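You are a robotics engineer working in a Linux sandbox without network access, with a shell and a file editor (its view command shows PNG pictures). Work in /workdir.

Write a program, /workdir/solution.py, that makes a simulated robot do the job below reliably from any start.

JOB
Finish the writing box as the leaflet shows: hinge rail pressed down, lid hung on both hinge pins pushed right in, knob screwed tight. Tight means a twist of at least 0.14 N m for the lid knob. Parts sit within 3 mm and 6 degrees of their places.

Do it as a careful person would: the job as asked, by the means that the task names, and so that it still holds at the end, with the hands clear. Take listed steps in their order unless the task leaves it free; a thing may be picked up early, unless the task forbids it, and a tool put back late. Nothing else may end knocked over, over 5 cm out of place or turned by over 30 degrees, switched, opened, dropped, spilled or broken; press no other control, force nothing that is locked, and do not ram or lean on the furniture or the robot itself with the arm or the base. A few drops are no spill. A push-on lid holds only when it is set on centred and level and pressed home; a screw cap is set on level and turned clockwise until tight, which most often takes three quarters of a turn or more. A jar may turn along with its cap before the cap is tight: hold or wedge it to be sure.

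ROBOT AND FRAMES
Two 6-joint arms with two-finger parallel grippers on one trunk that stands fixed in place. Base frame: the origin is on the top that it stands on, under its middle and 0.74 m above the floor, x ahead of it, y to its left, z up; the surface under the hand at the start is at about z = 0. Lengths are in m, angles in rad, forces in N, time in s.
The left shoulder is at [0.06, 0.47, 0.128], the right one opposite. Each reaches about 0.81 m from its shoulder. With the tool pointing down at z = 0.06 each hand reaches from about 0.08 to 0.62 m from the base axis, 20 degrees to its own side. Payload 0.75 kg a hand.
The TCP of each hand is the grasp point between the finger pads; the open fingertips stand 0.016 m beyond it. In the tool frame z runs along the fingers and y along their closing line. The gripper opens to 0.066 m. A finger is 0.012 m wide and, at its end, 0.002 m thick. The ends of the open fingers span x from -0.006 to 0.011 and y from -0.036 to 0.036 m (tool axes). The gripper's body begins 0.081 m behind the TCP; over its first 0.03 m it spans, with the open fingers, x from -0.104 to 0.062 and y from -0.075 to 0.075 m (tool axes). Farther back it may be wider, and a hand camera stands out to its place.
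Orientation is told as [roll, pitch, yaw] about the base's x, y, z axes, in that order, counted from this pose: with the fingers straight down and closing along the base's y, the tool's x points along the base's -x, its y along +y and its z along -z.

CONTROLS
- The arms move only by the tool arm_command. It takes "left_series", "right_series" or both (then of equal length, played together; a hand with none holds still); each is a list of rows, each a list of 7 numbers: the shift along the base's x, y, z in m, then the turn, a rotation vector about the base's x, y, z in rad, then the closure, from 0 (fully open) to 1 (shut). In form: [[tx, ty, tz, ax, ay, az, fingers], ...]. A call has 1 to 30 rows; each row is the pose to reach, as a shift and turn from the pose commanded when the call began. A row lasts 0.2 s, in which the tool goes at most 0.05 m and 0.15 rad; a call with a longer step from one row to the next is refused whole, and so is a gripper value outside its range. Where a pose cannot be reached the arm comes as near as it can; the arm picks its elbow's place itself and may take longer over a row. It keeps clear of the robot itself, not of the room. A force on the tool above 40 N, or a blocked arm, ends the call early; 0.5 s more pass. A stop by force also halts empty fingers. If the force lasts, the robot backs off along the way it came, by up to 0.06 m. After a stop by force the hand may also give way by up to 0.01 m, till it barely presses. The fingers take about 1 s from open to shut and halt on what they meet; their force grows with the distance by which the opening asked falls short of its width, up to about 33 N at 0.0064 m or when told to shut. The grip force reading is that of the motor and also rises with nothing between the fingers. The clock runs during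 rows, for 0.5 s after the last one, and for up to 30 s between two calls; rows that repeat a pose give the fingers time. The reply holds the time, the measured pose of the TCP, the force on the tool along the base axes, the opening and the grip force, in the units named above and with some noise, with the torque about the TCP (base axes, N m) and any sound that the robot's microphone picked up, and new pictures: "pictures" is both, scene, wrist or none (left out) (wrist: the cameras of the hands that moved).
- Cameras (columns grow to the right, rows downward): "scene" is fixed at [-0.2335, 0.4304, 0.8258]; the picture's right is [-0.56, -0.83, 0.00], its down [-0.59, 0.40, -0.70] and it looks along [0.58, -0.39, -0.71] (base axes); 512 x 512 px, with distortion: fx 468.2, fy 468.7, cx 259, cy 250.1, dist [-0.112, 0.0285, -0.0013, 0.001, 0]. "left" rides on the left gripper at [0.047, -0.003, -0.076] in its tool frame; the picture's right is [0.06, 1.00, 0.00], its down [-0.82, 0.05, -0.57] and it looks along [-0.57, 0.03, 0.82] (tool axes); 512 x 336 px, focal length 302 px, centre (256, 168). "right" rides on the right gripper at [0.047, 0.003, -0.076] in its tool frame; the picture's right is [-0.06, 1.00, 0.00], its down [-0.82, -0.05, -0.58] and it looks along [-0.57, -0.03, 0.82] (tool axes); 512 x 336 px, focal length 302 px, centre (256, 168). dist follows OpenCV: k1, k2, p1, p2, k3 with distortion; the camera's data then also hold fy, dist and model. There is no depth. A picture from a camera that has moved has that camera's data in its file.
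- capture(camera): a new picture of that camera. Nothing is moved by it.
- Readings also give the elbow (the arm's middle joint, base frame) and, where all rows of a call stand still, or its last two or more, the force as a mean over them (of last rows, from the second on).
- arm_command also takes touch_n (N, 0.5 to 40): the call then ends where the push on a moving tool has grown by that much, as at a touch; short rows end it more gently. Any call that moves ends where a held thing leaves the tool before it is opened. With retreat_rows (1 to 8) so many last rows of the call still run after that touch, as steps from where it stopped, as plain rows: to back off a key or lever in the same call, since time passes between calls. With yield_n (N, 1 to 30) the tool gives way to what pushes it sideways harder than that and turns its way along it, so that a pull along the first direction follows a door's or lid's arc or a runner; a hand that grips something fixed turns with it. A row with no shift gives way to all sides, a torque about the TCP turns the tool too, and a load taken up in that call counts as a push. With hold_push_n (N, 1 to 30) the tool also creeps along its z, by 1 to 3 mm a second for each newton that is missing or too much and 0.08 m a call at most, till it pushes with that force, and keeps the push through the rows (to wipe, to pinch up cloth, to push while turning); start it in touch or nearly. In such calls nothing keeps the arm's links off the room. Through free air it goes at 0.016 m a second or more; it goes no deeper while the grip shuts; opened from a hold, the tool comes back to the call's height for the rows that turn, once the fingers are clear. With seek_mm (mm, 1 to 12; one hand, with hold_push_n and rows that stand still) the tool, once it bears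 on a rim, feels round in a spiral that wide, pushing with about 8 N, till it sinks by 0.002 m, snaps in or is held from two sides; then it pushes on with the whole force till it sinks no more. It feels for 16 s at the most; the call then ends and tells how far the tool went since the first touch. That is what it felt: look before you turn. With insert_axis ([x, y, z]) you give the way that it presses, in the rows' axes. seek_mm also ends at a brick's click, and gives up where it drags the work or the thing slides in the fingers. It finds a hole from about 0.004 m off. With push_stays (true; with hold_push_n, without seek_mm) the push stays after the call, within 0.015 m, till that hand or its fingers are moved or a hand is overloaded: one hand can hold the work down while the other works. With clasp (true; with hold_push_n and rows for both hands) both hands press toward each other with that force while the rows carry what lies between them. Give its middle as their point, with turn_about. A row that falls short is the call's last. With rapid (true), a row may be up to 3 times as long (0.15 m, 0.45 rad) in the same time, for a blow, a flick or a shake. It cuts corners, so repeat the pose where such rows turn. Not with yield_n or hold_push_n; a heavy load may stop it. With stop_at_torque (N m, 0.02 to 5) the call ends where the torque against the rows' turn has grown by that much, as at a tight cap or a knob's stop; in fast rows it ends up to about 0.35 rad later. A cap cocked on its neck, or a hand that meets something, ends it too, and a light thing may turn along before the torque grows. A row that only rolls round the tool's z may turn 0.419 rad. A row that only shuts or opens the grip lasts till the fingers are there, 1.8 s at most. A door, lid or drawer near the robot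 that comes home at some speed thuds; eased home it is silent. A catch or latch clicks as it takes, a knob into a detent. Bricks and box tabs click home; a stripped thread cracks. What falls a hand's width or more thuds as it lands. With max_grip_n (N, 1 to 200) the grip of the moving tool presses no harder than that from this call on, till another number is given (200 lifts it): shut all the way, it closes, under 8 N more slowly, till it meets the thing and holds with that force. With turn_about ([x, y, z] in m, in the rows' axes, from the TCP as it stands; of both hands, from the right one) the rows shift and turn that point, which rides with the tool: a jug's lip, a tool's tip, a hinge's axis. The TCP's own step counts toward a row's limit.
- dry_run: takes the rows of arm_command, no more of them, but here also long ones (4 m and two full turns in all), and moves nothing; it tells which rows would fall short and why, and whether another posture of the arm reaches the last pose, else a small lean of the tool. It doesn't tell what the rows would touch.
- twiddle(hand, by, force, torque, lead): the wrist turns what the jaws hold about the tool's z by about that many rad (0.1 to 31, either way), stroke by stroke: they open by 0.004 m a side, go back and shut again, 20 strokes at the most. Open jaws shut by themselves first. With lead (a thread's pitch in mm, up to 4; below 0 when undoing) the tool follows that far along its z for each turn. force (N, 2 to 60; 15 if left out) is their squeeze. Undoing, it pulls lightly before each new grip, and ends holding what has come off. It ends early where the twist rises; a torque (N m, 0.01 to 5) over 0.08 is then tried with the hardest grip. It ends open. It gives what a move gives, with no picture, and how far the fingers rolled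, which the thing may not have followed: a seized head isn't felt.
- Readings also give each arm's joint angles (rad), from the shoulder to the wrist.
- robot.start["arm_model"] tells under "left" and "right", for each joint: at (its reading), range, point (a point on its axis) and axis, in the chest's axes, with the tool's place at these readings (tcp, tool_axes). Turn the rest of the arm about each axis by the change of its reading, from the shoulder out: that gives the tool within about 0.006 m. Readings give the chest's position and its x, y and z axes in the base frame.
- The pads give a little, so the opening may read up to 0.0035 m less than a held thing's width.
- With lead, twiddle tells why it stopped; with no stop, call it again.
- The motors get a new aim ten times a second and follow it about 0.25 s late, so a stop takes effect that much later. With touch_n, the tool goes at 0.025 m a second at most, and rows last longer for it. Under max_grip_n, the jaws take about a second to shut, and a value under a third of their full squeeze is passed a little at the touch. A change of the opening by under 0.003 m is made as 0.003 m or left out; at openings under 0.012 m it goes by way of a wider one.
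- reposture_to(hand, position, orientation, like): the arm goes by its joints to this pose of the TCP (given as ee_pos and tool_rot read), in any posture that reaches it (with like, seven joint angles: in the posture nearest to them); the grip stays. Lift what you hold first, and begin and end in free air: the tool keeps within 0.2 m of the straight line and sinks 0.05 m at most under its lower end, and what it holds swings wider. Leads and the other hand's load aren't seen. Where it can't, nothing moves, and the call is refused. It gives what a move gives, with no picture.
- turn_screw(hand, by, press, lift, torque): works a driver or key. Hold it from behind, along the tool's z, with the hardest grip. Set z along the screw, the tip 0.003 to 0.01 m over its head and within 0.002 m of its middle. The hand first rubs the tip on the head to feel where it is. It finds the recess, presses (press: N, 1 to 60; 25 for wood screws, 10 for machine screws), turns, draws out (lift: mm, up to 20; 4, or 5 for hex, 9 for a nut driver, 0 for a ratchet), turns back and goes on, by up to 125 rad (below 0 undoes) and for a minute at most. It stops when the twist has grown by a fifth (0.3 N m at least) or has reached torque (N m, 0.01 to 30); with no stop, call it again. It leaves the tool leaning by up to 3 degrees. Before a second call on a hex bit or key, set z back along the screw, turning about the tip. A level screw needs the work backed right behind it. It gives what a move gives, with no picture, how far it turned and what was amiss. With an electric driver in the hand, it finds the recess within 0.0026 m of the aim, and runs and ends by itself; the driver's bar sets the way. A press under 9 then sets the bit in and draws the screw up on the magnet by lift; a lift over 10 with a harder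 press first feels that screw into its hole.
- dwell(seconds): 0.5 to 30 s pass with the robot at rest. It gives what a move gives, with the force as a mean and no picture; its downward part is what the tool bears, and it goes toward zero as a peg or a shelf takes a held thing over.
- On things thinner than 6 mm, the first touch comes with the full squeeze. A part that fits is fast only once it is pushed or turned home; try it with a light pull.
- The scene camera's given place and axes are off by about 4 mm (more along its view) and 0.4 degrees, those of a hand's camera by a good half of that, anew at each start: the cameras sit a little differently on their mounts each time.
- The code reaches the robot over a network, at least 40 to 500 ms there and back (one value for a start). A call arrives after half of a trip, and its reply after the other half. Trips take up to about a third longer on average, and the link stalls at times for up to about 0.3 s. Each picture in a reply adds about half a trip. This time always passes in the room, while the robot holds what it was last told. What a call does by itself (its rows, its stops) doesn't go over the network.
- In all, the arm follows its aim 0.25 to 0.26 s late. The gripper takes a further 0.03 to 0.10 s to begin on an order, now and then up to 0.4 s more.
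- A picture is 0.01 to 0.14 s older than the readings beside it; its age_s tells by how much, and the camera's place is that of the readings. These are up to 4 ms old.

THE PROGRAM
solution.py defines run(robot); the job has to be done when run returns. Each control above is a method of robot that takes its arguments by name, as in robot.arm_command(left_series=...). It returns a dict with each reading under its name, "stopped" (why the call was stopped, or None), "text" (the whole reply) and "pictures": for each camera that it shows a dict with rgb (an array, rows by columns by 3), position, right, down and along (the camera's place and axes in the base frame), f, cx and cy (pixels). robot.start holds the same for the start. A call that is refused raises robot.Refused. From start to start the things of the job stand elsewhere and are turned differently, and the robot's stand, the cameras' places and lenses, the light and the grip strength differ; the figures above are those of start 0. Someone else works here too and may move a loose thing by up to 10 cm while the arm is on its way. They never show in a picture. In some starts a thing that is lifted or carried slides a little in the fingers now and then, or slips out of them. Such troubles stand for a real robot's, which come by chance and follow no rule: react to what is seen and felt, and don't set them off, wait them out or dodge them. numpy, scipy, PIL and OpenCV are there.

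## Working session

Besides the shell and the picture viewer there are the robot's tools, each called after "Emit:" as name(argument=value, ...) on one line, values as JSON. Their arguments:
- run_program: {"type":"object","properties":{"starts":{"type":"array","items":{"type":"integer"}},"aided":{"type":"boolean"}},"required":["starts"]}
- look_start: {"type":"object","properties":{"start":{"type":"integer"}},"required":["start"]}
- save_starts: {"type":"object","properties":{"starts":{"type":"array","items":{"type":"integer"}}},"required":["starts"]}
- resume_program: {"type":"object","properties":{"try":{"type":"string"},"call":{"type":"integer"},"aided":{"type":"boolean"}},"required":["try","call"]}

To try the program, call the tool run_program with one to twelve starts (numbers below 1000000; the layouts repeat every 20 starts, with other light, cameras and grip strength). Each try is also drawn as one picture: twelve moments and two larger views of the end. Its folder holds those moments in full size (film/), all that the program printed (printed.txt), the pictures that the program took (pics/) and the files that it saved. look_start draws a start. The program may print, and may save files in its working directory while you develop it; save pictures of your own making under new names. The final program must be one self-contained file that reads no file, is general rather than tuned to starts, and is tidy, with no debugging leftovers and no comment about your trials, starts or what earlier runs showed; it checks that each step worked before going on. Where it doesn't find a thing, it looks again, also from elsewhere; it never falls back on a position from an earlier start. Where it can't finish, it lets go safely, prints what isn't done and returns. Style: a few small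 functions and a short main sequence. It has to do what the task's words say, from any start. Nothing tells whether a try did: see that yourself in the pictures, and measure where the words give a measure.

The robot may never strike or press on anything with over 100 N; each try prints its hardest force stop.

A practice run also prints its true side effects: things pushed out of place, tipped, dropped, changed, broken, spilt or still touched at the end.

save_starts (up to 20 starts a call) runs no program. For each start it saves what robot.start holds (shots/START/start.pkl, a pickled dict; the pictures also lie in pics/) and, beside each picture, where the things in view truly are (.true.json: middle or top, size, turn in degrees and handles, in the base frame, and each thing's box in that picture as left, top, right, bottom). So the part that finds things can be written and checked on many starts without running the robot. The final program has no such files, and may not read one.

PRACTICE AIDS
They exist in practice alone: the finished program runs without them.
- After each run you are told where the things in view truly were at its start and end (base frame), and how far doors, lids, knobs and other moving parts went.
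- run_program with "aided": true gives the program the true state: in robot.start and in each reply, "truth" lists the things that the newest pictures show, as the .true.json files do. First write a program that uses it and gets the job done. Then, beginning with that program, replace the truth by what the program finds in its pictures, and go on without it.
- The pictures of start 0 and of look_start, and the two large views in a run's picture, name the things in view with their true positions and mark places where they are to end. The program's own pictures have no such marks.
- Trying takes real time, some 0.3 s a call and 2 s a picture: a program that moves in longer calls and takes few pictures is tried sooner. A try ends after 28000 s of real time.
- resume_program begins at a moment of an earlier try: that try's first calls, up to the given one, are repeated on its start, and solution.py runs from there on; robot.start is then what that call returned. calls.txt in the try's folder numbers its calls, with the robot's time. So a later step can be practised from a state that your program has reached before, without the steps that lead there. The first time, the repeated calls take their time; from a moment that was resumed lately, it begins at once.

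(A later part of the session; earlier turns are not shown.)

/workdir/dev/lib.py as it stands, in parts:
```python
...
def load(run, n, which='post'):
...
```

View /workdir/pics/o.png

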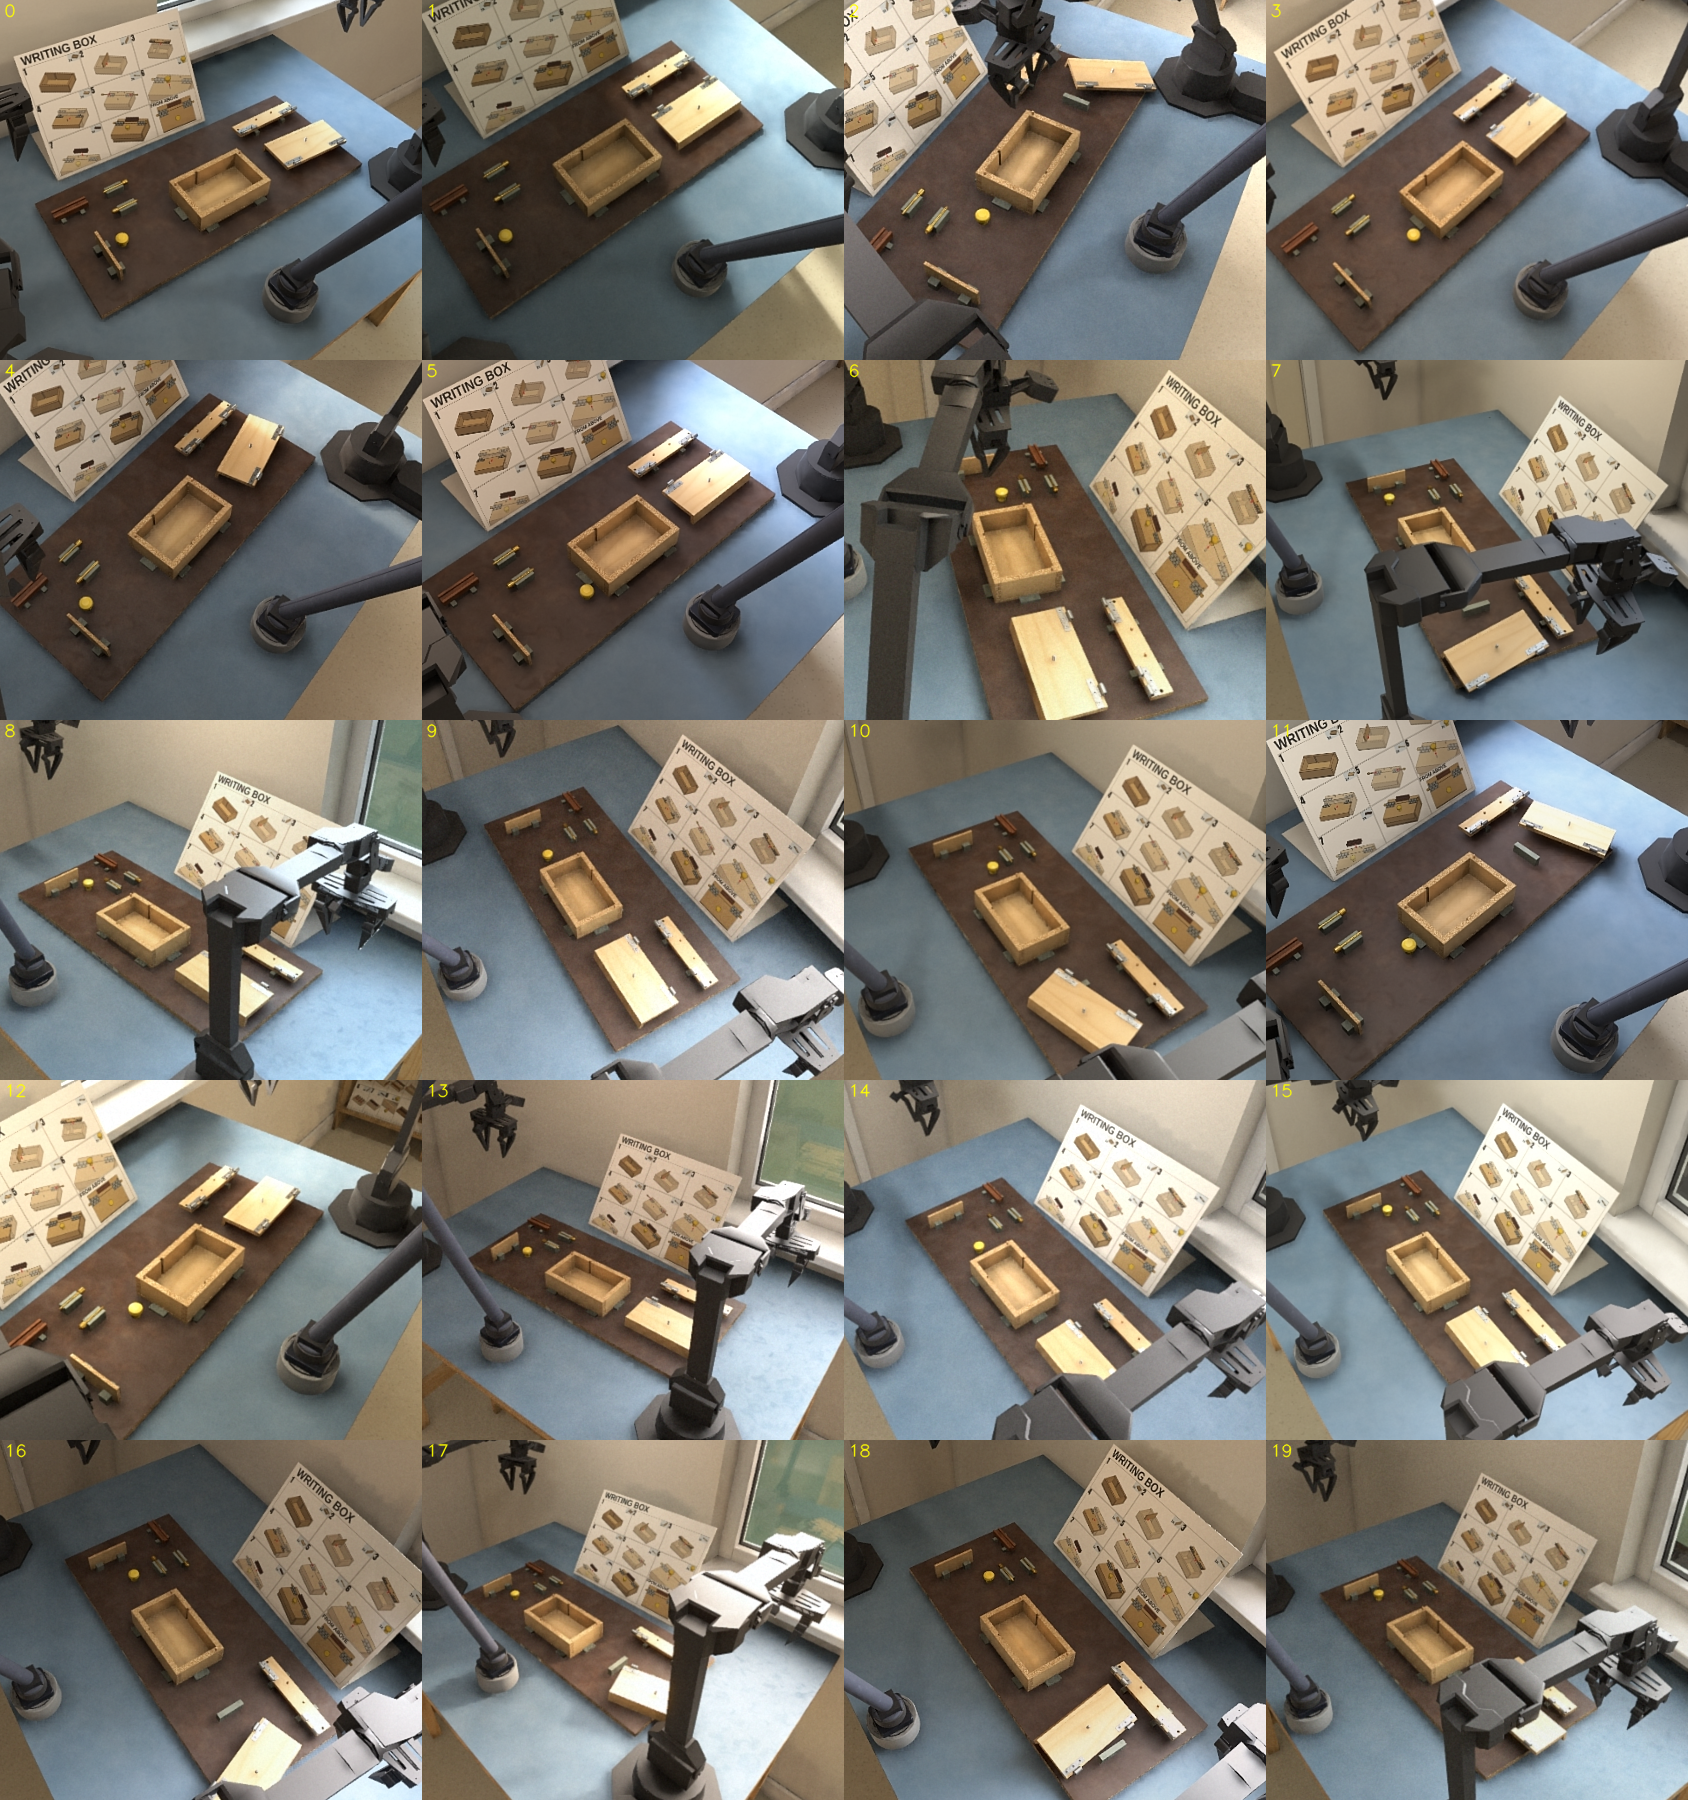

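```bash
cd /workdir && grep -h "moved" runs/01[3-9]_*/log.txt runs/02*/log.txt | grep -E "^ +(left|right) moved" | python3 -c "
import sys,re,numpy as np
np.set_printoptions(precision=1,suppress=True,linewidth=200)
R=np.array([[float(x) for x in re.search(r'moved \[(.*?)\]',l).group(1).split()] for l in sys.stdin])
n=np.linalg.norm(R[:,:3],axis=1)
print(len(R)); print(R[np.argsort(-n)[:30]])"; cat runs/013_start1/log.txt | cut -c1-200 | head -70; python3 - <<'E'
import json,glob
for s in (0,6,9):
    d=json.load(open(glob.glob(f'/workdir/shots/{s}/pics/*scene*.true.json')[0])); print([t['name'] for t in d['things']], [k for k in d])
E
```

```text
207
[[-7.1  2.8 -0.9 -1.5  0.3 -0.4]
 [-0.4 -3.2 -5.5 -0.8  0.7 -0.1]
 [-4.2  0.2 -4.2  0.7 -0.2  0.4]
 [ 3.2 -4.2 -2.6 -1.2 -0.2  0.9]
 [ 2.6 -4.1  2.5  0.8  2.5 -4.6]
 [-4.7 -0.6  2.4  0.3 -0.1 -0.1]
 [-4.1  2.1  0.7  0.1  0.8  0.2]
 [ 3.1 -2.5 -2.1  0.1 -0.4 -0. ]
 [ 4.3 -0.8 -0.4  0.   0.3  0.4]
 [ 2.9 -2.3 -1.9  0.1 -0.3  0. ]
 [ 2.8 -2.3 -2.1  0.1 -0.4 -0. ]
 [-1.6 -2.6  2.7  0.5  0.1  0.3]
 [ 2.5  3.  -0.4 -0.3  0.   0.1]
 [ 1.6  3.1  1.3  1.2 -0.8  0.3]
 [ 1.  -3.2 -1.3  0.7  0.6  0.3]
 [ 2.2 -1.3  1.5 -0.1  0.2 -0.2]
 [ 2.5 -1.1 -0.9 -0.2  0.   0.2]
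 [-0.6  1.2  2.1 -0.1  0.1  0.1]
 [ 2.5  0.3  0.2 -0.1  0.2  0.2]
 [ 1.4  1.6 -1.1  0.1  0.  -0. ]
 [-1.8  1.2 -0.6  0.6 -0.7 -1.4]
 [ 0.1  1.1  1.8 -0.2 -0.1  0.2]
 [ 1.1 -0.6  1.4  0.1  0.8 -0.5]
 [ 0.2 -1.1  1.4  0.   0.2  0.3]
 [-1.2 -1.2 -0.4  0.3  0.3 -0. ]
 [-1.1 -1.3 -0.4  0.3  0.2  0. ]
 [-1.2 -1.2 -0.4  0.2  0.3  0.1]
 [ 0.   1.2  1.2 -0.1 -0.   0.1]
 [-0.1  0.9  1.1 -0.1  0.1  0.1]
 [ 0.3  1.2 -0.8  0.3  0.6 -0.4]]
look 1 call 2 t 0.7
    left moved [ 3.22 -4.19 -2.64 -1.21 -0.21  0.95] sd [0.24 0.25 0.21 0.06 0.07 0.03] board:527/571 box:191/222 partition:91/95 left pin:10/27 right pin:10/28 pen rest:46/52 knob:30/31
mount [-0.92  0.08  2.32 -0.03  0.08  0.08] [0.16 0.12 0.1  0.08 0.09 0.03]
look 2 call 8 t 0.7
    left moved [-0.61  1.24  2.15 -0.11  0.09  0.06] sd [0.24 0.25 0.21 0.06 0.07 0.03] board:542/563 box:173/220 partition:90/95 left pin:16/27 right pin:21/28 pen rest:52/61 knob:25/31
look 3 call 10 t 0.7
    right moved [ 2.58 -4.12  2.47  0.77  2.48 -4.58] sd [0.24 0.34 0.21 0.07 0.07 0.05] board:315/324 box:141/153 hinge rail:208/226 lid:322/336
mount [-0.7  -1.26 -1.86  0.09 -0.17 -0.04] [0.2  0.13 0.11 0.08 0.11 0.04]
look 4 call 16 t 0.6
    right moved [ 1.43  1.64 -1.08  0.14  0.04 -0.02] sd [0.23 0.32 0.19 0.07 0.07 0.04] board:315/319 box:133/150 hinge rail:212/219 lid:332/342
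look 5 call 19 t 0.7
    right moved [-4.14  2.12  0.65  0.15  0.82  0.19] sd [0.06 0.1  0.11 0.04 0.02 0.02] board:245/270 box:491/644 partition:46/48 left pin:16/18 right pin:12/12 pen rest:40/46 knob:16/22
look 6 call 21 t 0.6
    left moved [ 0.26 -0.62 -0.09 -0.04  0.09  0.01] sd [0.07 0.1  0.18 0.05 0.05 0.03] board:496/523 partition:111/148 left pin:20/30 right pin:24/30 pen rest:141/184 knob:30/55
    partition moved [-0.43 -0.91 -0.1  -0.82 -2.2   0.47] sd [1.1  0.83 1.32 1.14 1.12 0.16] at [-65.43 289.09  17.9   -0.82  -2.2    0.47]
look 7 call 23 t 0.7
    left moved [-0.08  0.08  0.29  0.04  0.05 -0.09] sd [0.05 0.06 0.13 0.04 0.04 0.02] board:462/506 partition:117/157 left pin:29/35 right pin:27/33 pen rest:169/222 knob:30/69
    partition moved [-0.36  1.44 -0.56  1.24 -0.91 -0.74] sd [0.69 0.27 0.76 0.37 0.64 0.11] at [-65.78 290.52  17.31   0.44  -3.12  -0.24]
at grasp hand [-92.67 290.62  51.28   0.44  -3.28   0.14] F [ 0.1  0.  -1. ] open 30.0
gripped hand [-92.75 290.22  51.29   0.32  -3.17  -0.03] F [ 0.43 -0.4   0.91] open 4.8
in hand [-0.05 -0.12  1.42 -0.11 -0.05  0.21]
lifted hand [-92.98 289.95 121.26   0.14  -2.99  -0.25] F [ 0.2 -0.6 -0.2] open 4.8
look 8 call 33 t 1.7
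    left moved [-0.46 -0.56  1.09 -0.19 -0.17  0.13] sd [0.07 0.18 0.11 0.11 0.06 0.05] board:15/15 box:154/160 partition:89/156
    right moved [ 0.09 -0.05 -0.22 -0.04 -0.02  0.02] sd [0.07 0.11 0.11 0.04 0.04 0.03] board:144/170 box:397/520 partition:50/100 right pin:9/11 pen rest:35/40
    partition moved [-1.29  0.1  -1.24  0.04  1.86  0.1 ] sd [0.21 0.18 0.19 0.26 0.18 0.09] at [-45.63  29.59  80.56  -0.27   1.58   0.17]
align err [-0.61 -0.56 -0.03 -0.65 -0.25 -2.85]
look 9 call 36 t 1.6
    left moved [ 0.18  0.27 -0.25 -0.03 -0.01 -0.05] sd [0.06 0.13 0.17 0.15 0.06 0.06] board:15/15 box:139/149 partition:92/156
    right moved [ 0.09 -0.05 -0.01  0.03  0.01  0.01] sd [0.06 0.09 0.1  0.03 0.02 0.02] board:195/221 box:393/504 partition:43/93 right pin:9/11 pen rest:41/45 knob:6/9
    partition moved [ 1.03 -0.64 -0.42 -0.9   1.01  0.22] sd [0.19 0.14 0.19 0.22 0.17 0.08] at [-43.73  29.93  68.05  -1.03   0.94   0.21]
align err [ 1.28 -0.25  0.89  1.26  0.12 -0.78]
look 10 call 41 t 1.5
    left moved [-0.02  0.19  0.11 -0.09  0.03 -0.02] sd [0.06 0.14 0.16 0.15 0.06 0.05] board:15/15 box:155/173 partition:99/145
    right moved [ 0.06  0.02  0.04 -0.04 -0.02  0.01] sd [0.06 0.09 0.11 0.04 0.03 0.03] board:194/220 box:384/500 partition:42/94 right pin:9/11 pen rest:41/45 knob:5/9
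    partition moved [ 1.38 -0.49 -0.48 -0.69  0.35  0.11] sd [0.15 0.14 0.16 0.21 0.13 0.07] at [-43.66  29.66  67.62  -0.79   0.31   0.17]
align err [ 1.34 -0.49 -0.1   1.34 -0.19 -0.66]
look 11 call 46 t 1.5
    left moved [ 0.09  0.05  0.2  -0.14 -0.05  0.02] sd [0.06 0.14 0.16 0.14 0.06 0.05] board:15/15 box:170/198 partition:89/132
    right moved [-0.09 -0.08 -0.02  0.01 -0.02  0.01] sd [0.06 0.1  0.11 0.04 0.03 0.03] board:201/227 box:383/502 partition:49/93 right pin:9/11 pen rest:41/45 knob:5/9
    partition moved [ 0.16  0.27 -0.18  0.29 -0.09 -0.11] sd [0.14 0.2  0.16 0.3  0.13 0.07] at [-44.44  30.28  68.03   0.05  -0.11  -0.  ]
align err [ 0.56  0.29 -0.07  0.56  0.28  0.12]
look 12 call 55 t 1.6
    left moved [-0.08 -0.45  0.04 -0.09 -0.02 -0.03] sd [0.05 0.16 0.17 0.15 0.06 0.05] board:15/15 box:177/229 partition:105/155
    right moved [ 0.03 -0.05 -0.17 -0.05  0.06 -0.04] sd [0.06 0.1  0.11 0.04 0.03 0.03] board:199/223 box:383/502 partition:44/93 right pin:9/11 pen rest:41/45 knob:4/9
    partition moved [-0.08 -0.05  0.08  0.    0.05  0.07] sd [0.14 0.14 0.15 0.21 0.13 0.07] at [-45.49  29.43  68.19  -0.16   0.1    0.03]
align err [-0.49 -0.59  0.28 -0.49 -0.54  0.1 ]
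checkpoint p call 55
z 42 hand [-73.74  29.97 101.36   1.04  -3.26  -0.16] F [-0.3  1.4 -1.1] open 4.8 part [-45.42  29.88  65.14  -0.1   -0.02   0.04]
z 39 hand [-73.74  29.67  98.67   1.03  -3.22  -0.5 ] F [-1.   0.9 -1.7] open 4.8 part [-45.45  29.41  62.43  -0.1    0.03  -0.29]
z 35 hand [-72.73  29.58  94.07   1.04  -3.44  -0.14] F [-0.5  1.5 -1.3] open 4.8 part [-44.31  29.49  57.94  -0.1   -0.19   0.06]
z 28 hand [-72.82  30.08  86.88   1.04  -3.33  -0.24] F [-0.6  2.4 -2.3] open 4.8 part [-44.46  29.95  50.69  -0.1   -0.08  -0.03]
z 20 hand [-73.21  30.28  78.7    0.93  -3.33  -0.22] F [-0.3  1.8 -1. ] open 4.8 part [-44.85  30.09  42.52  -0.21  -0.09  -0.02]
z 12 hand [-72.91  29.59  72.31   0.93  -3.56  -0.15] F [0.6 0.2 0.7] open 4.8 part [-44.41  29.43  36.24  -0.21  -0.31   0.05]
z 5 hand [-72.98  29.69  65.84   0.7   -3.45  -0.08] F [ 0.6 -2.3  0.7] open 4.8 part [-44.55  29.41  29.72  -0.44  -0.2    0.12]
z 0 hand [-73.08  29.99  60.33   0.93  -3.46  -0.29] F [ 0.5 -0.5 -0.2] open 4.8 part [-44.65  29.76  24.21  -0.21  -0.21  -0.09]
z -3 hand [-73.17  29.99  56.05   0.82  -3.45  -0.17] F [ 0.6  1.3 -2.1] open 4.8 part [-44.73  29.75  19.92  -0.32  -0.21   0.03]
z -6 hand [-72.86  29.29  56.17   0.64  -3.4   -0.17] F [ 0.6 -0.9  1.7] open 4.8 part [-44.45  28.93  20.02  -0.49  -0.15   0.02]
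look 13 call 67 t 2.0
    left moved [-0.15  0.39 -0.64  0.5   0.04  0.03] sd [0.04 0.04 0.08 0.11 0.04 0.04] board:14/15 box:218/368 partition:71/93
    right moved [-0.36  0.79 -0.08 -0.02 -0.04 -0.05] sd [0.07 0.11 0.12 0.04 0.03 0.03] board:192/218 box:439/565 partition:53/65 left pin:18/19 right pin:10/12 pen rest:40/46
    partition moved [ 0.02 -0.56  2.19 -0.81  0.06  0.03] sd [1.   0.47 0.24 0.63 0.46 0.13] at [-44.61  29.08  21.55  -0.81  -0.05   0.08]
push hand [-73.21  29.97  53.41   1.32  -3.3   -0.04] F [-0.11  0.21 17.61] open 4.8 part [-44.85  29.55  19.4   -0.64   0.01   0.21]
relax hand [-73.31  29.87  53.41   1.32  -3.3   -0.04] F [ 1.3 -2.9  4.5] open 4.8 part [-44.95  29.45  19.4   -0.64   0.01   0.21]
look 14 call 74 t 1.6
    left moved [ 0.05  0.43  0.16 -0.19 -0.05 -0.1 ] sd [0.06 0.12 0.14 0.08 0.05 0.04] board:104/104 box:352/408 partition:66/67 right pin:5/5
    right moved [ 0.1  -0.25 -0.03  0.01 -0.02  0.02] sd [0.06 0.1  0.12 0.04 0.03 0.02] board:226/251 box:465/601 partition:72/74 left pin:18/19 right pin:10/12 pen rest:41/45 knob:11/22
    partition moved [-0.    0.23  1.6   0.24  0.07  0.18] sd [3.   1.14 0.18 1.55 0.34 0.15] at [-44.95  29.8   21.1   -0.4    0.08   0.39]
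checkpoint p_done call 74
['box partition', 'box lid', 'pen rest', 'hinge pin', 'hinge pin', 'hinge rail', 'lid knob'] ['time_s', 'things']
['box partition', 'box lid', 'pen rest', 'hinge pin', 'hinge pin', 'hinge rail', 'lid knob', 'plywood writing box', 'hinged box board', 'writing box leaflet'] ['time_s', 'things']
['box partition', 'box lid', 'pen rest', 'hinge pin', 'hinge pin', 'hinge rail', 'lid knob', 'plywood writing box', 'hinged box board'] ['time_s', 'things']
```

```bash
cd /workdir && cat runs/024_start1/log.txt runs/025_start1/log.txt | grep -v "^[0-9]* j6" | cut -c1-230 | head -120; cat runs/015_start1/log.txt | tail -8 | cut -c1-250
```

```text
6 left point [-20.36 115.02  79.69] F [-0.4  1.3 -0.8]
2 left point [-20.09 111.1   80.14] F [-0.8  0.7 -0.7]
0 left point [-18.87 110.01  79.33] F [-0.2  2.6 -1.2]
-2 left point [-18.36 110.02  78.71] F [-0.5  2.8 -0.4]
-4 left point [-17.57 109.52  78.06] F [-2.3  4.4 -1.3]
6 right point [ -21.12 -114.77   79.56] F [0.9 2.1 0.8]
2 right point [ -22.05 -112.46   79.43] F [-2.3 -1.4 -0.9]
0 right point [ -20.22 -109.96   78.81] F [ 0.6 -0.2 -0.5]
-2 right point [ -20.06 -109.91   78.6 ] F [-0.1 -2.4 -1.3]
-4 right point [ -18.51 -109.41   77.63] F [-1.  -5.1 -0.2]
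look 55 call 308 t 1.1
    right moved [ 1.02 -3.24 -1.26  0.72  0.63  0.32] sd [0.09 0.13 0.15 0.04 0.03 0.03] board:246/283 box:152/195 hinge rail:80/102 left pin:5/7 right pin:2/3 pen rest:29/32 lid:239/273 knob:7/8
look 56 call 311 t 1.0
    left moved [ 0.16  0.88 -0.13 -0.31 -0.02  0.01] sd [0.07 0.07 0.13 0.03 0.05 0.02] board:462/496 box:124/142 hinge rail:40/47 left pin:19/20 pen rest:8/14 lid:27/33 knob:24/62
    knob moved [-0.28 -1.13 -0.1   0.01 -0.   -0.36] sd [0.18 0.14 0.43 0.3  0.3  1.78] at [-48.05 250.49  14.9    0.01  -0.01 -50.36]
look 57 call 313 t 0.7
    left moved [-0.25 -0.51 -0.5   0.15 -0.12 -0.11] sd [0.04 0.07 0.14 0.04 0.05 0.03] board:498/530 box:68/76 knob:36/77
    knob moved [-0.89  1.16 -0.17  0.02  0.02 -0.06] sd [0.18 0.12 0.31 0.3  0.3  1.68] at [-47.72 251.92  14.73   0.04   0.   -50.42]
at grasp hand [-46.97 249.24  38.48  -0.06  -0.51 -50.74] F [ 2.3 -8.3  6.9] open 43.4
gripped hand [-44.64 254.58  37.36   0.18  -0.29 -49.37] F [ 4.07 -4.49  5.04] open 24.3
in hand [-0.02  4.17  0.63  0.24 -0.19  1.05]
lifted hand [-44.37 262.18 131.32   0.97   1.17 -47.35] F [0.4 0.4 0.6] open 24.3
look 58 call 334 t 2.2
    left moved [ 0.22 -1.05  1.44  0.02  0.18  0.26] sd [0.05 0.08 0.07 0.05 0.03 0.03] board:156/175 hinge rail:230/249 right pin:21/23 lid:203/229 knob:79/86
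    right moved [ 0.43  0.11  0.13  0.04 -0.15  0.03] sd [0.09 0.13 0.15 0.04 0.03 0.03] board:245/286 box:148/194 hinge rail:81/102 right pin:4/5 pen rest:18/22 lid:228/268 knob:20/31
    knob moved [ 0.39  4.12 -3.94 -0.06  0.7   0.3 ] sd [0.13 0.16 0.12 0.54 0.41 0.85] at [-66.58  -0.17 103.89   0.47   0.97 -69.39]
align err [ 4.18 -0.08 -5.15  4.39 -0.45 -5.16]
look 59 call 338 t 2.3
    left moved [ 0.    0.77 -0.03  0.03  0.02 -0.09] sd [0.05 0.07 0.06 0.05 0.03 0.03] board:135/152 hinge rail:210/231 right pin:22/24 lid:194/210 knob:87/90
    right moved [-0.07 -0.07  0.13 -0.02 -0.03  0.03] sd [0.08 0.11 0.13 0.04 0.03 0.03] board:239/280 box:159/196 hinge rail:81/100 right pin:4/5 pen rest:13/16 lid:213/250 knob:29/37
    knob moved [ 0.08  0.31 -0.22  0.91 -0.1   0.17] sd [0.12 0.15 0.12 0.51 0.39 0.84] at [-70.53   0.4   86.19   0.77  -0.51 -69.91]
align err [ 0.22  0.49 -1.85 -0.12  0.36 -1.85]
look 60 call 353 t 2.2
    left moved [-0.22 -0.43  0.14 -0.11 -0.05 -0.01] sd [0.05 0.07 0.06 0.05 0.03 0.03] board:138/156 hinge rail:210/230 right pin:21/23 lid:195/212 knob:81/81
    right moved [-0.08 -0.08 -0.05 -0.01  0.03 -0.07] sd [0.09 0.13 0.14 0.04 0.03 0.03] board:240/279 box:160/196 hinge rail:76/99 right pin:4/5 pen rest:13/17 lid:209/249 knob:26/37
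    knob moved [-0.06  0.01 -2.06  0.11  0.19  0.36] sd [0.12 0.16 0.12 0.52 0.39 0.86] at [-71.35   0.32  84.71   0.26   0.22 -69.69]
align err [-0.6   0.41 -3.33 -0.59  0.28 -3.33]
look 61 call 366 t 2.2
    left moved [ 0.02  0.01 -0.19  0.02 -0.05 -0.01] sd [0.05 0.07 0.06 0.05 0.03 0.03] board:141/156 hinge rail:215/233 right pin:22/24 lid:194/213 knob:77/80
    right moved [-0.03  0.09  0.   -0.02  0.    0.  ] sd [0.09 0.13 0.14 0.04 0.03 0.03] board:240/279 box:149/196 hinge rail:76/98 right pin:4/5 pen rest:14/18 lid:215/251 knob:30/41
    knob moved [ 0.16 -0.01 -0.17 -0.04 -0.23 -0.1 ] sd [0.13 0.16 0.12 0.55 0.42 0.87] at [-70.36  -0.26  87.18  -0.13  -0.17 -70.2 ]
align err [ 0.4  -0.16 -0.86  0.37 -0.08 -0.86]
checkpoint k call 366
z 10 hand [-71.01   1.35 115.28  -1.    -0.25 -69.87] F [-0.4  1.5  0.3] open 24.3 part [-70.78   0.46  86.26   0.06  -0.01 -70.2 ]
look 62 call 369 t 2.1
    left moved [ 0.32 -0.59  0.18 -0.25 -0.04 -0.01] sd [0.04 0.06 0.06 0.04 0.02 0.03] board:141/156 hinge rail:218/234 right pin:23/24 lid:190/207 knob:82/84
    right moved [-0.   -0.01 -0.01 -0.    0.    0.01] sd [0.08 0.1  0.12 0.03 0.02 0.03] board:239/279 box:156/195 hinge rail:73/97 right pin:4/5 pen rest:14/18 lid:217/252 knob:33/40
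    knob moved [-0.02  0.04  0.1   0.11 -0.13  0.23] sd [0.13 0.16 0.11 0.53 0.4  0.86] at [-70.41  -0.24  86.54  -0.13  -0.37 -69.98]
checkpoint k2 call 369
   text call 370 fingers rolled: 13.998
   text call 370 strokes: 6
twiddled hand [-70.28   0.94 111.46  -0.51   1.55 132.96] F [ 1.12 -2.18 -0.39] open 58.7 part [-70.91   0.49  82.54  -0.84   2.79 132.84]
look 63 call 372 t 2.4
    left moved [ 0.39  0.27  0.3  -0.36 -0.17  0.66] sd [0.1  0.17 0.14 0.1  0.08 0.06] board:144/144 hinge rail:126/142 lid:183/186 knob:67/85
    right moved [ 0.01 -0.11 -0.23  0.03 -0.06  0.06] sd [0.08 0.12 0.12 0.04 0.03 0.03] board:242/275 box:148/195 hinge rail:75/97 left pin:4/5 right pin:4/5 pen rest:7/9 lid:179/239 knob:28/34
    knob moved [ 0.11  0.29 -8.67  0.32  1.44 -0.14] sd [0.2  0.25 0.17 0.77 0.74 1.39] at [-71.24   0.03  73.87  -2.34   3.89 132.69]
   text call 373 fingers rolled: 7.173
   text call 373 strokes: 7
twiddled hand [-70.75   1.09 102.64  -0.91   2.91 146.24] F [ 0.31 -1.01 -0.72] open 38.8 part [-71.24   0.03  73.87  -2.34   3.89 132.69]
look 64 call 375 t 2.3
    left moved [ 1.39 -0.01 -0.04 -0.15  0.96  0.71] sd [0.16 0.19 0.15 0.16 0.23 0.1 ] board:35/35 hinge rail:72/96 lid:95/127 knob:66/90
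    right moved [-0.   -0.31 -0.05  0.02 -0.01 -0.02] sd [0.08 0.11 0.12 0.03 0.02 0.03] board:236/277 box:157/196 hinge rail:75/90 right pin:4/5 pen rest:15/19 lid:168/241 knob:19/20
    knob moved [ 0.32 -0.19 -0.83  1.54 -1.25  0.84] sd [0.22 0.26 0.17 0.75 0.77 1.36] at [-71.31   0.33  73.02  -0.09   5.07 133.45]
   STOP call 376 the twist at the wrist rose to the torque asked for
   text call 376 fingers rolled: 6.65
   text call 376 strokes: 5
   text call 376 stopped: the twist at the wrist rose to the torque asked for
twiddled hand [-70.06   1.45  98.82  -2.3    0.61 -63.86] F [-1.53  3.19 -1.09] open 58.8 part [-71.31   0.33  73.02  -0.09   5.07 133.45]
look 65 call 378 t 2.4
    left moved [-1.84  1.24 -0.6   0.55 -0.7  -1.45] sd [0.04 0.05 0.05 0.04 0.03 0.03] board:164/199 hinge rail:215/245 right pin:25/26 lid:182/235 knob:76/89
    right moved [ 0.01  0.88  0.25 -0.01 -0.01  0.08] sd [0.08 0.11 0.12 0.03 0.03 0.03] board:234/262 box:155/195 hinge rail:71/94 left pin:3/6 right pin:5/6 lid:190/236 knob:30/39
    knob moved [-1.66  0.77 -0.03 -0.06  1.72 -0.41] sd [0.22 0.24 0.12 0.78 0.69 1.29] at [-70.72  -1.4   73.09  -2.14   5.85 133.06]
look 62 call 368 t 2.7
    left moved [-0.01 -0.1   0.03  0.07  0.04  0.09] sd [0.03 0.05 0.05 0.03 0.02 0.02] board:154/154 hinge rail:216/232 right pin:23/24 lid:196/214 knob:59/73
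    right moved [ 0.01 -0.08  0.    0.01  0.01  0.01] sd [0.06 0.09 0.1  0.03 0.02 0.02] board:243/281 box:180/195 hinge rail:79/97 right pin:4/4 pen rest:15/18 lid:208/246 knob:16/43
    knob moved [ 1.45 -0.1   3.37  1.15 -1.15  0.07] sd [0.16 0.2  0.16 0.69 0.48 0.92] at [-69.99  -1.71  90.58   0.2   -1.79 -70.04]
z 9 hand [-71.58   1.53 109.47  -1.33   1.42 -69.88] F [-0.2 -0.4 -1.1] open 24.3 part [-71.6   -0.47  83.78   0.03  -0.04 -70.16]
z 6 hand [-71.77   1.92 107.57  -1.32   1.42 -69.98] F [-0.2  2.  -1. ] open 24.3 part [-71.8   -0.08  81.88   0.03  -0.05 -70.27]
z 4 hand [-71.25   1.31 107.3   -1.68   1.14 -69.64] F [ 1.  -0.9  0.8] open 24.3 part [-71.25  -0.87  81.63  -0.32  -0.32 -69.92]
z 2 hand [-70.75   1.31 106.39  -1.57   1.07 -69.87] F [-0.7  1.1 -0.2] open 24.3 part [-70.71  -0.85  80.72  -0.21  -0.39 -70.15]
z 0 hand [-71.03   0.49 100.78  -1.57   1.07 -69.85] F [-1.1  0.9 -4.4] open 24.3 part [-70.99  -1.67  75.11  -0.21  -0.39 -70.13]
z -2 hand [-71.23   0.98  99.78  -1.57   1.07 -70.02] F [ 0.7  0.4 -1.2] open 24.3 part [-71.19  -1.18  74.11  -0.21  -0.4  -70.3 ]
look 63 call 376 t 3.2
    left moved [ 0.68  0.11 -0.03  0.04  0.32  0.14] sd [0.05 0.07 0.07 0.05 0.03 0.03] board:130/131 hinge rail:193/211 right pin:25/25 lid:126/213 knob:86/91
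    right moved [ 0.05 -0.53 -0.3   0.06 -0.06  0.03] sd [0.09 0.14 0.14 0.04 0.03 0.03] board:231/272 box:173/196 hinge rail:77/95 right pin:4/5 pen rest:5/5 lid:147/232 knob:30/39
    knob moved [-1.31  0.26  2.64 -0.89 -0.39  0.05] sd [0.19 0.17 0.12 0.58 0.57 0.82] at [-70.83   0.28  76.71  -1.38   0.11 -70.11]
   text call 383 fingers rolled: 12.636
   text call 383 strokes: 7
twiddled hand [-71.02   0.33  90.23   0.26   1.77 138.82] F [-0.4   1.67 -0.51] open 66.0 part [-70.6   -0.28  76.92  -1.49  -0.04 -70.11]
765.8 [ 1.18  0.52  1.28 -0.    1.34 -2.7 ]
look 64 call 385 t 2.5
    left moved [-0.52 -0.87 -0.18 -0.1  -1.19  0.6 ] sd [0.12 0.3  0.12 0.22 0.09 0.06] board:28/29 hinge rail:79/103 lid:134/174 knob:91/94
    right moved [ 0.01 -0.22 -0.03  0.08 -0.03  0.2 ] sd [0.11 0.15 0.15 0.05 0.03 0.04] board:207/255 box:166/199 hinge rail:69/91 right pin:4/5 pen rest:6/6 lid:130/225 knob:20/24
    knob moved [-0.25 -0.55 -1.6   1.21 -0.68  0.28] sd [0.27 0.23 0.15 0.52 0.41 0.82] at [-71.23  -0.26  75.32  -0.85  -1.36 -69.81]
   text call 386 fingers rolled: 12.566
   text call 386 strokes: 5
twiddled hand [-72.54  -0.53  92.55  -1.02   1.5  142.45] F [ 0.67 -2.06 -0.11] open 65.8 part [-71.23  -0.26  75.32  -0.85  -1.36 -69.81]
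840.1 [ 1.18  0.52  1.27  0.    1.35 -2.65]
look 65 call 388 t 2.2
    left moved [ 0.29  1.2  -0.82  0.29  0.55 -0.39] sd [0.09 0.23 0.12 0.17 0.08 0.06] board:23/23 hinge rail:82/114 lid:130/180 knob:86/87
    right moved [ 0.03  0.09  0.38 -0.04  0.06 -0.03] sd [0.09 0.12 0.12 0.04 0.03 0.03] board:217/256 box:175/199 hinge rail:77/93 right pin:5/5 pen rest:10/12 lid:147/233 knob:15/20
    knob moved [ 0.12  0.   -2.3   1.05 -0.04  0.11] sd [0.24 0.21 0.15 0.56 0.52 0.8 ] at [-71.16  -0.43  73.03   0.05  -2.04 -69.69]
   STOP call 389 the twist at the wrist rose to the torque asked for
   text call 389 fingers rolled: 0.75
   text call 389 strokes: 2
   text call 389 stopped: the twist at the wrist rose to the torque asked for
twiddled hand [ -71.42    1.06   90.25   -1.13   -1.17 -107.84] F [-1.17  3.2  -1.13] open 37.1 part [-71.16  -0.43  73.03   0.05  -2.04 -69.69]
867.2 [ 1.17  0.52  1.28  0.    1.34 -0.73]
look 66 call 391 t 1.8
    left moved [ 1.1  -0.58  1.43  0.06  0.83 -0.53] sd [0.11 0.1  0.09 0.07 0.04 0.04] board:130/130 hinge rail:21/69 lid:142/146 knob:85/87
    right moved [ 0.17 -0.03 -0.08  0.01  0.04  0.  ] sd [0.08 0.11 0.11 0.04 0.02 0.03] board:225/267 box:174/197 hinge rail:65/82 left pin:5/5 right pin:5/5 pen rest:15/16 lid:170/243 knob:33/44
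    knob moved [ 0.69  0.66  0.74 -1.75  0.02 -0.48] sd [0.21 0.18 0.12 0.53 0.55 0.8 ] at [-70.32  -0.83  73.8   -1.46  -0.95 -70.2 ]
checkpoint k_done call 393
look 67 call 397 t 0.9
    right moved [ 1.57  3.09  1.31  1.18 -0.82  0.26] sd [0.07 0.1  0.12 0.04 0.03 0.03] board:203/237 box:110/122 hinge rail:143/154 left pin:8/8 right pin:17/18 pen rest:35/42 lid:231/274 knob:29/36
look 68 call 399 t 1.1
    left moved [-4.19  0.22 -4.17  0.7  -0.17  0.36] sd [0.06 0.1  0.11 0.05 0.02 0.02] board:516/563 box:103/182 hinge rail:103/133 left pin:11/12 right pin:5/5 pen rest:219/219 lid:44/57 knob:33/41
    pen rest moved [-0.07  0.37  0.42  0.02  0.18  0.09] sd [0.08 0.38 0.36 0.29 0.23 0.12] at [ 89.93 302.67  23.42   0.02   0.18   0.09]
look 69 call 401 t 0.9
    left moved [0.24 0.07 0.16 0.01 0.01 0.02] sd [0.06 0.06 0.1  0.04 0.02 0.02] board:494/516 box:123/179 hinge rail:73/94 left pin:17/17 pen rest:163/174 lid:27/40 knob:8/11
    right moved [-0.4   0.57  0.3  -0.03  0.06  0.06] sd [0.12 0.23 0.15 0.06 0.05 0.06] board:167/196 box:158/179 partition:22/25 hinge rail:150/164 lid:300/352
    lid moved [-0.15  0.53 -0.15 -0.04 -0.13  0.07] sd [0.18 0.13 0.17 0.09 0.13 0.09] at [  -1.86 -249.76   35.35    0.05    0.19   -0.16]
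at grasp hand [ -51.15 -248.86   62.22    6.5   -10.73   59.55] F [-0.7  0.2 -0.4] open 23.8
gripped hand [ -51.14 -248.75   62.32    6.54  -10.78   59.66] F [-0.66 -0.19 -0.12] open 3.6
in hand [-0.16  0.7   0.49  0.13  0.03  0.08]
lifted hand [ -51.05 -249.19  141.38    6.35  -10.66   59.36] F [-0.5 -0.3 -2. ] open 3.6
   STOP call 124 stopped in row 6 (right hand): the held thing left the tool; the commanded pose is now the measured one
   text call 124 stopped in row 6 (right hand): the held thing left the tool; the commanded pose is now the measured one
```

```bash
cd /workdir && python3 - <<'E'
import json,glob,numpy as np
for s in range(20):
    T={}
    for f in glob.glob(f'/workdir/shots/{s}/pics/*.true.json'):
        T.update({t['name']:t for t in json.load(open(f))['things']})
    o=np.array(T["box partition"]["centre"]) * 1000 - [-65, 290, 39]
    if 'writing box leaflet' in T:
        t=T['writing box leaflet']; print(s,o,np.array(t['centre'])*1000-o,t['size'],t['yaw'],t['tilt'],t['foot_top_z'])
E
ls runs/003_start0/pics | head -40; ls runs/005_start18/pics | wc -l; cat runs/005_start18/solution.py | head -60
```

```text
2 [320. -40.   0.] [278.  -3. 133.] [0.42, 0.193, 0.265] -89.0 0 [0.0, 0.265]
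4 [320. -40.   0.] [ 289. -115.  133.] [0.42, 0.193, 0.265] -88.0 0 [0.0, 0.265]
6 [370. -40.   0.] [284. -16. 133.] [0.42, 0.193, 0.265] -88.0 0 [0.0, 0.265]
8 [320. -40.   0.] [292. -59. 133.] [0.42, 0.193, 0.265] -95.0 0 [0.0, 0.265]
11 [370. -40.   0.] [280. -90. 133.] [0.42, 0.193, 0.265] -90.0 0 [0.0, 0.265]
16 [370. -40.   0.] [297. -85. 133.] [0.42, 0.193, 0.265] -93.0 0 [0.0, 0.265]
000_left.json
000_left.png
000_right.json
000_right.png
000_scene.json
000_scene.png
002_left.json
002_left.png
003_left.json
003_left.png
005_left.json
005_left.png
006_left.json
006_left.png
007_left.json
007_left.png
009_left.json
009_left.png
010_left.json
010_left.png
011_left.json
011_left.png
013_left.json
013_left.png
017_right.json
017_right.png
018_right.json
018_right.png
020_right.json
020_right.png
021_right.json
021_right.png
022_right.json
022_right.png
024_right.json
024_right.png
025_right.json
025_right.png
027_right.json
027_right.png
52
import numpy as np, pickle, os, sys, time
from scipy.spatial.transform import Rotation as Rot
R0 = np.diag([-1., 1., -1.])
def rpy(r, p, y): return Rot.from_euler('xyz', [r, p, y]).as_matrix() @ R0
class Bot:
    def __init__(s, robot):
        s.r = robot; s.last = robot.start; s.grip = {'left': 0., 'right': 0.}; s.log = []
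    def pose(s, h):
        return np.array(s.last[h + '_ee_pos']), rpy(*s.last[h + '_tool_rot'])
    def go(s, h, p, R, pictures=None, step=0.04, hold=2, **kw):
        p0, Rm = s.pose(h)
        d = np.array(p) - p0; w = Rot.from_matrix(R @ Rm.T).as_rotvec()
        n = int(max(1, np.ceil(np.linalg.norm(d) / step), np.ceil(np.linalg.norm(w) / 0.14)))
        rows = [list(d * k / n) + list(w * k / n) + [s.grip[h]] for k in range(1, n + 1)]
        rows += [rows[-1]] * hold
        if pictures: kw['pictures'] = pictures
        s.last = s.r.arm_command(**{h + '_series': rows[:30]}, **kw)
        s.log.append(s.last)
        p1, R1 = s.pose(h)
        print(h, 'go', np.round(p, 3), 'err', np.round((p1 - p) * 1000, 1), np.round(np.degrees(Rot.from_matrix(R1 @ R.T).as_rotvec()), 1), s.last['stopped'], s.last[h + '_ft_force'], s.last['clock'])
        return s.last
    def look(s, h, target, dist, az, el):
        """camera looks at target from azimuth az (direction of view), el below horizontal"""
        R = Rot.from_euler('z', az).as_matrix() @ Rot.from_euler('y', el - np.radians(55)).as_matrix() @ R0
        along = R @ np.array([-0.57, 0, 0.82])
        cam = np.array(target) - dist * along
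        p = cam - R @ np.array([0.047, 0, -0.076])
        return s.go(h, p, R, pictures='wrist')
def run(robot):
    b = Bot(robot); d = np.radians
    T = {t['name']: np.array(t['centre']) for t in robot.start['truth']}
    o = T['box partition'] - [-0.065, 0.29, 0.039]
    def L(h, t, dist, az, el): b.look(h, o + t, dist, d(az), d(el))
    k = T['lid knob'] - o; l = T['box lid'] - o
    b.go('left', [0.3, 0.3, 0.25], rpy(0,0,0))
    L('left', [-0.02, 0.22, 0.02], 0.3, 0, 85)
    L('left', [-0.06, 0.29, 0.03], 0.17, 0, 70)
    L('left', [-0.065, 0.29, 0.03], 0.16, -90, 45)
    L('left', k, 0.15, -60, 35)
    L('left', k, 0.14, -30, 65)
    L('left', [0.08, 0.3, 0.03], 0.15, -80, 40)
    L('left', [0.06, 0.2, 0.03], 0.15, -80, 45)
    L('left', [0.06, 0.2, 0.03], 0.14, -20, 60)
    L('left', [0.05, 0.2, 0.03], 0.15, 0, 35)
    L('left', [-0.04, 0.07, 0.05], 0.2, -90, 40)
    L('left', [-0.04, 0.06, 0.06], 0.19, -60, 70)
    L('left', [-0.03, 0.06, 0.05], 0.2, -10, 45)
    b.go('left', [0.3, 0.35, 0.25], rpy(0,0,0))
    b.go('right', [0.3, -0.35, 0.25], rpy(0,0,0))
    L('right', [0.02, -0.25, 0.03], 0.3, 0, 85)
    L('right', [0.08, -0.30, 0.04], 0.14, 0, 75)
    L('right', [0.07, -0.21, 0.04], 0.15, 20, 45)
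    L('right', [0.07, -0.31, 0.04], 0.14, 90, 35)
    L('right', [0.02, -0.30, 0.04], 0.18, 70, 60)
    L('right', l + [0.01, -0.05, 0.0], 0.16, 20, 70)
    L('right', l + [0, -0.06, 0.0], 0.18, 90, 35)
    L('right', l, 0.2, 50, 45)
    L('right', [-0.04, -0.06, 0.05], 0.2, 90, 40)
    L('right', [-0.04, -0.05, 0.06], 0.19, 60, 65)
    L('right', [-0.03, -0.06, 0.05], 0.2, 10, 45)
```

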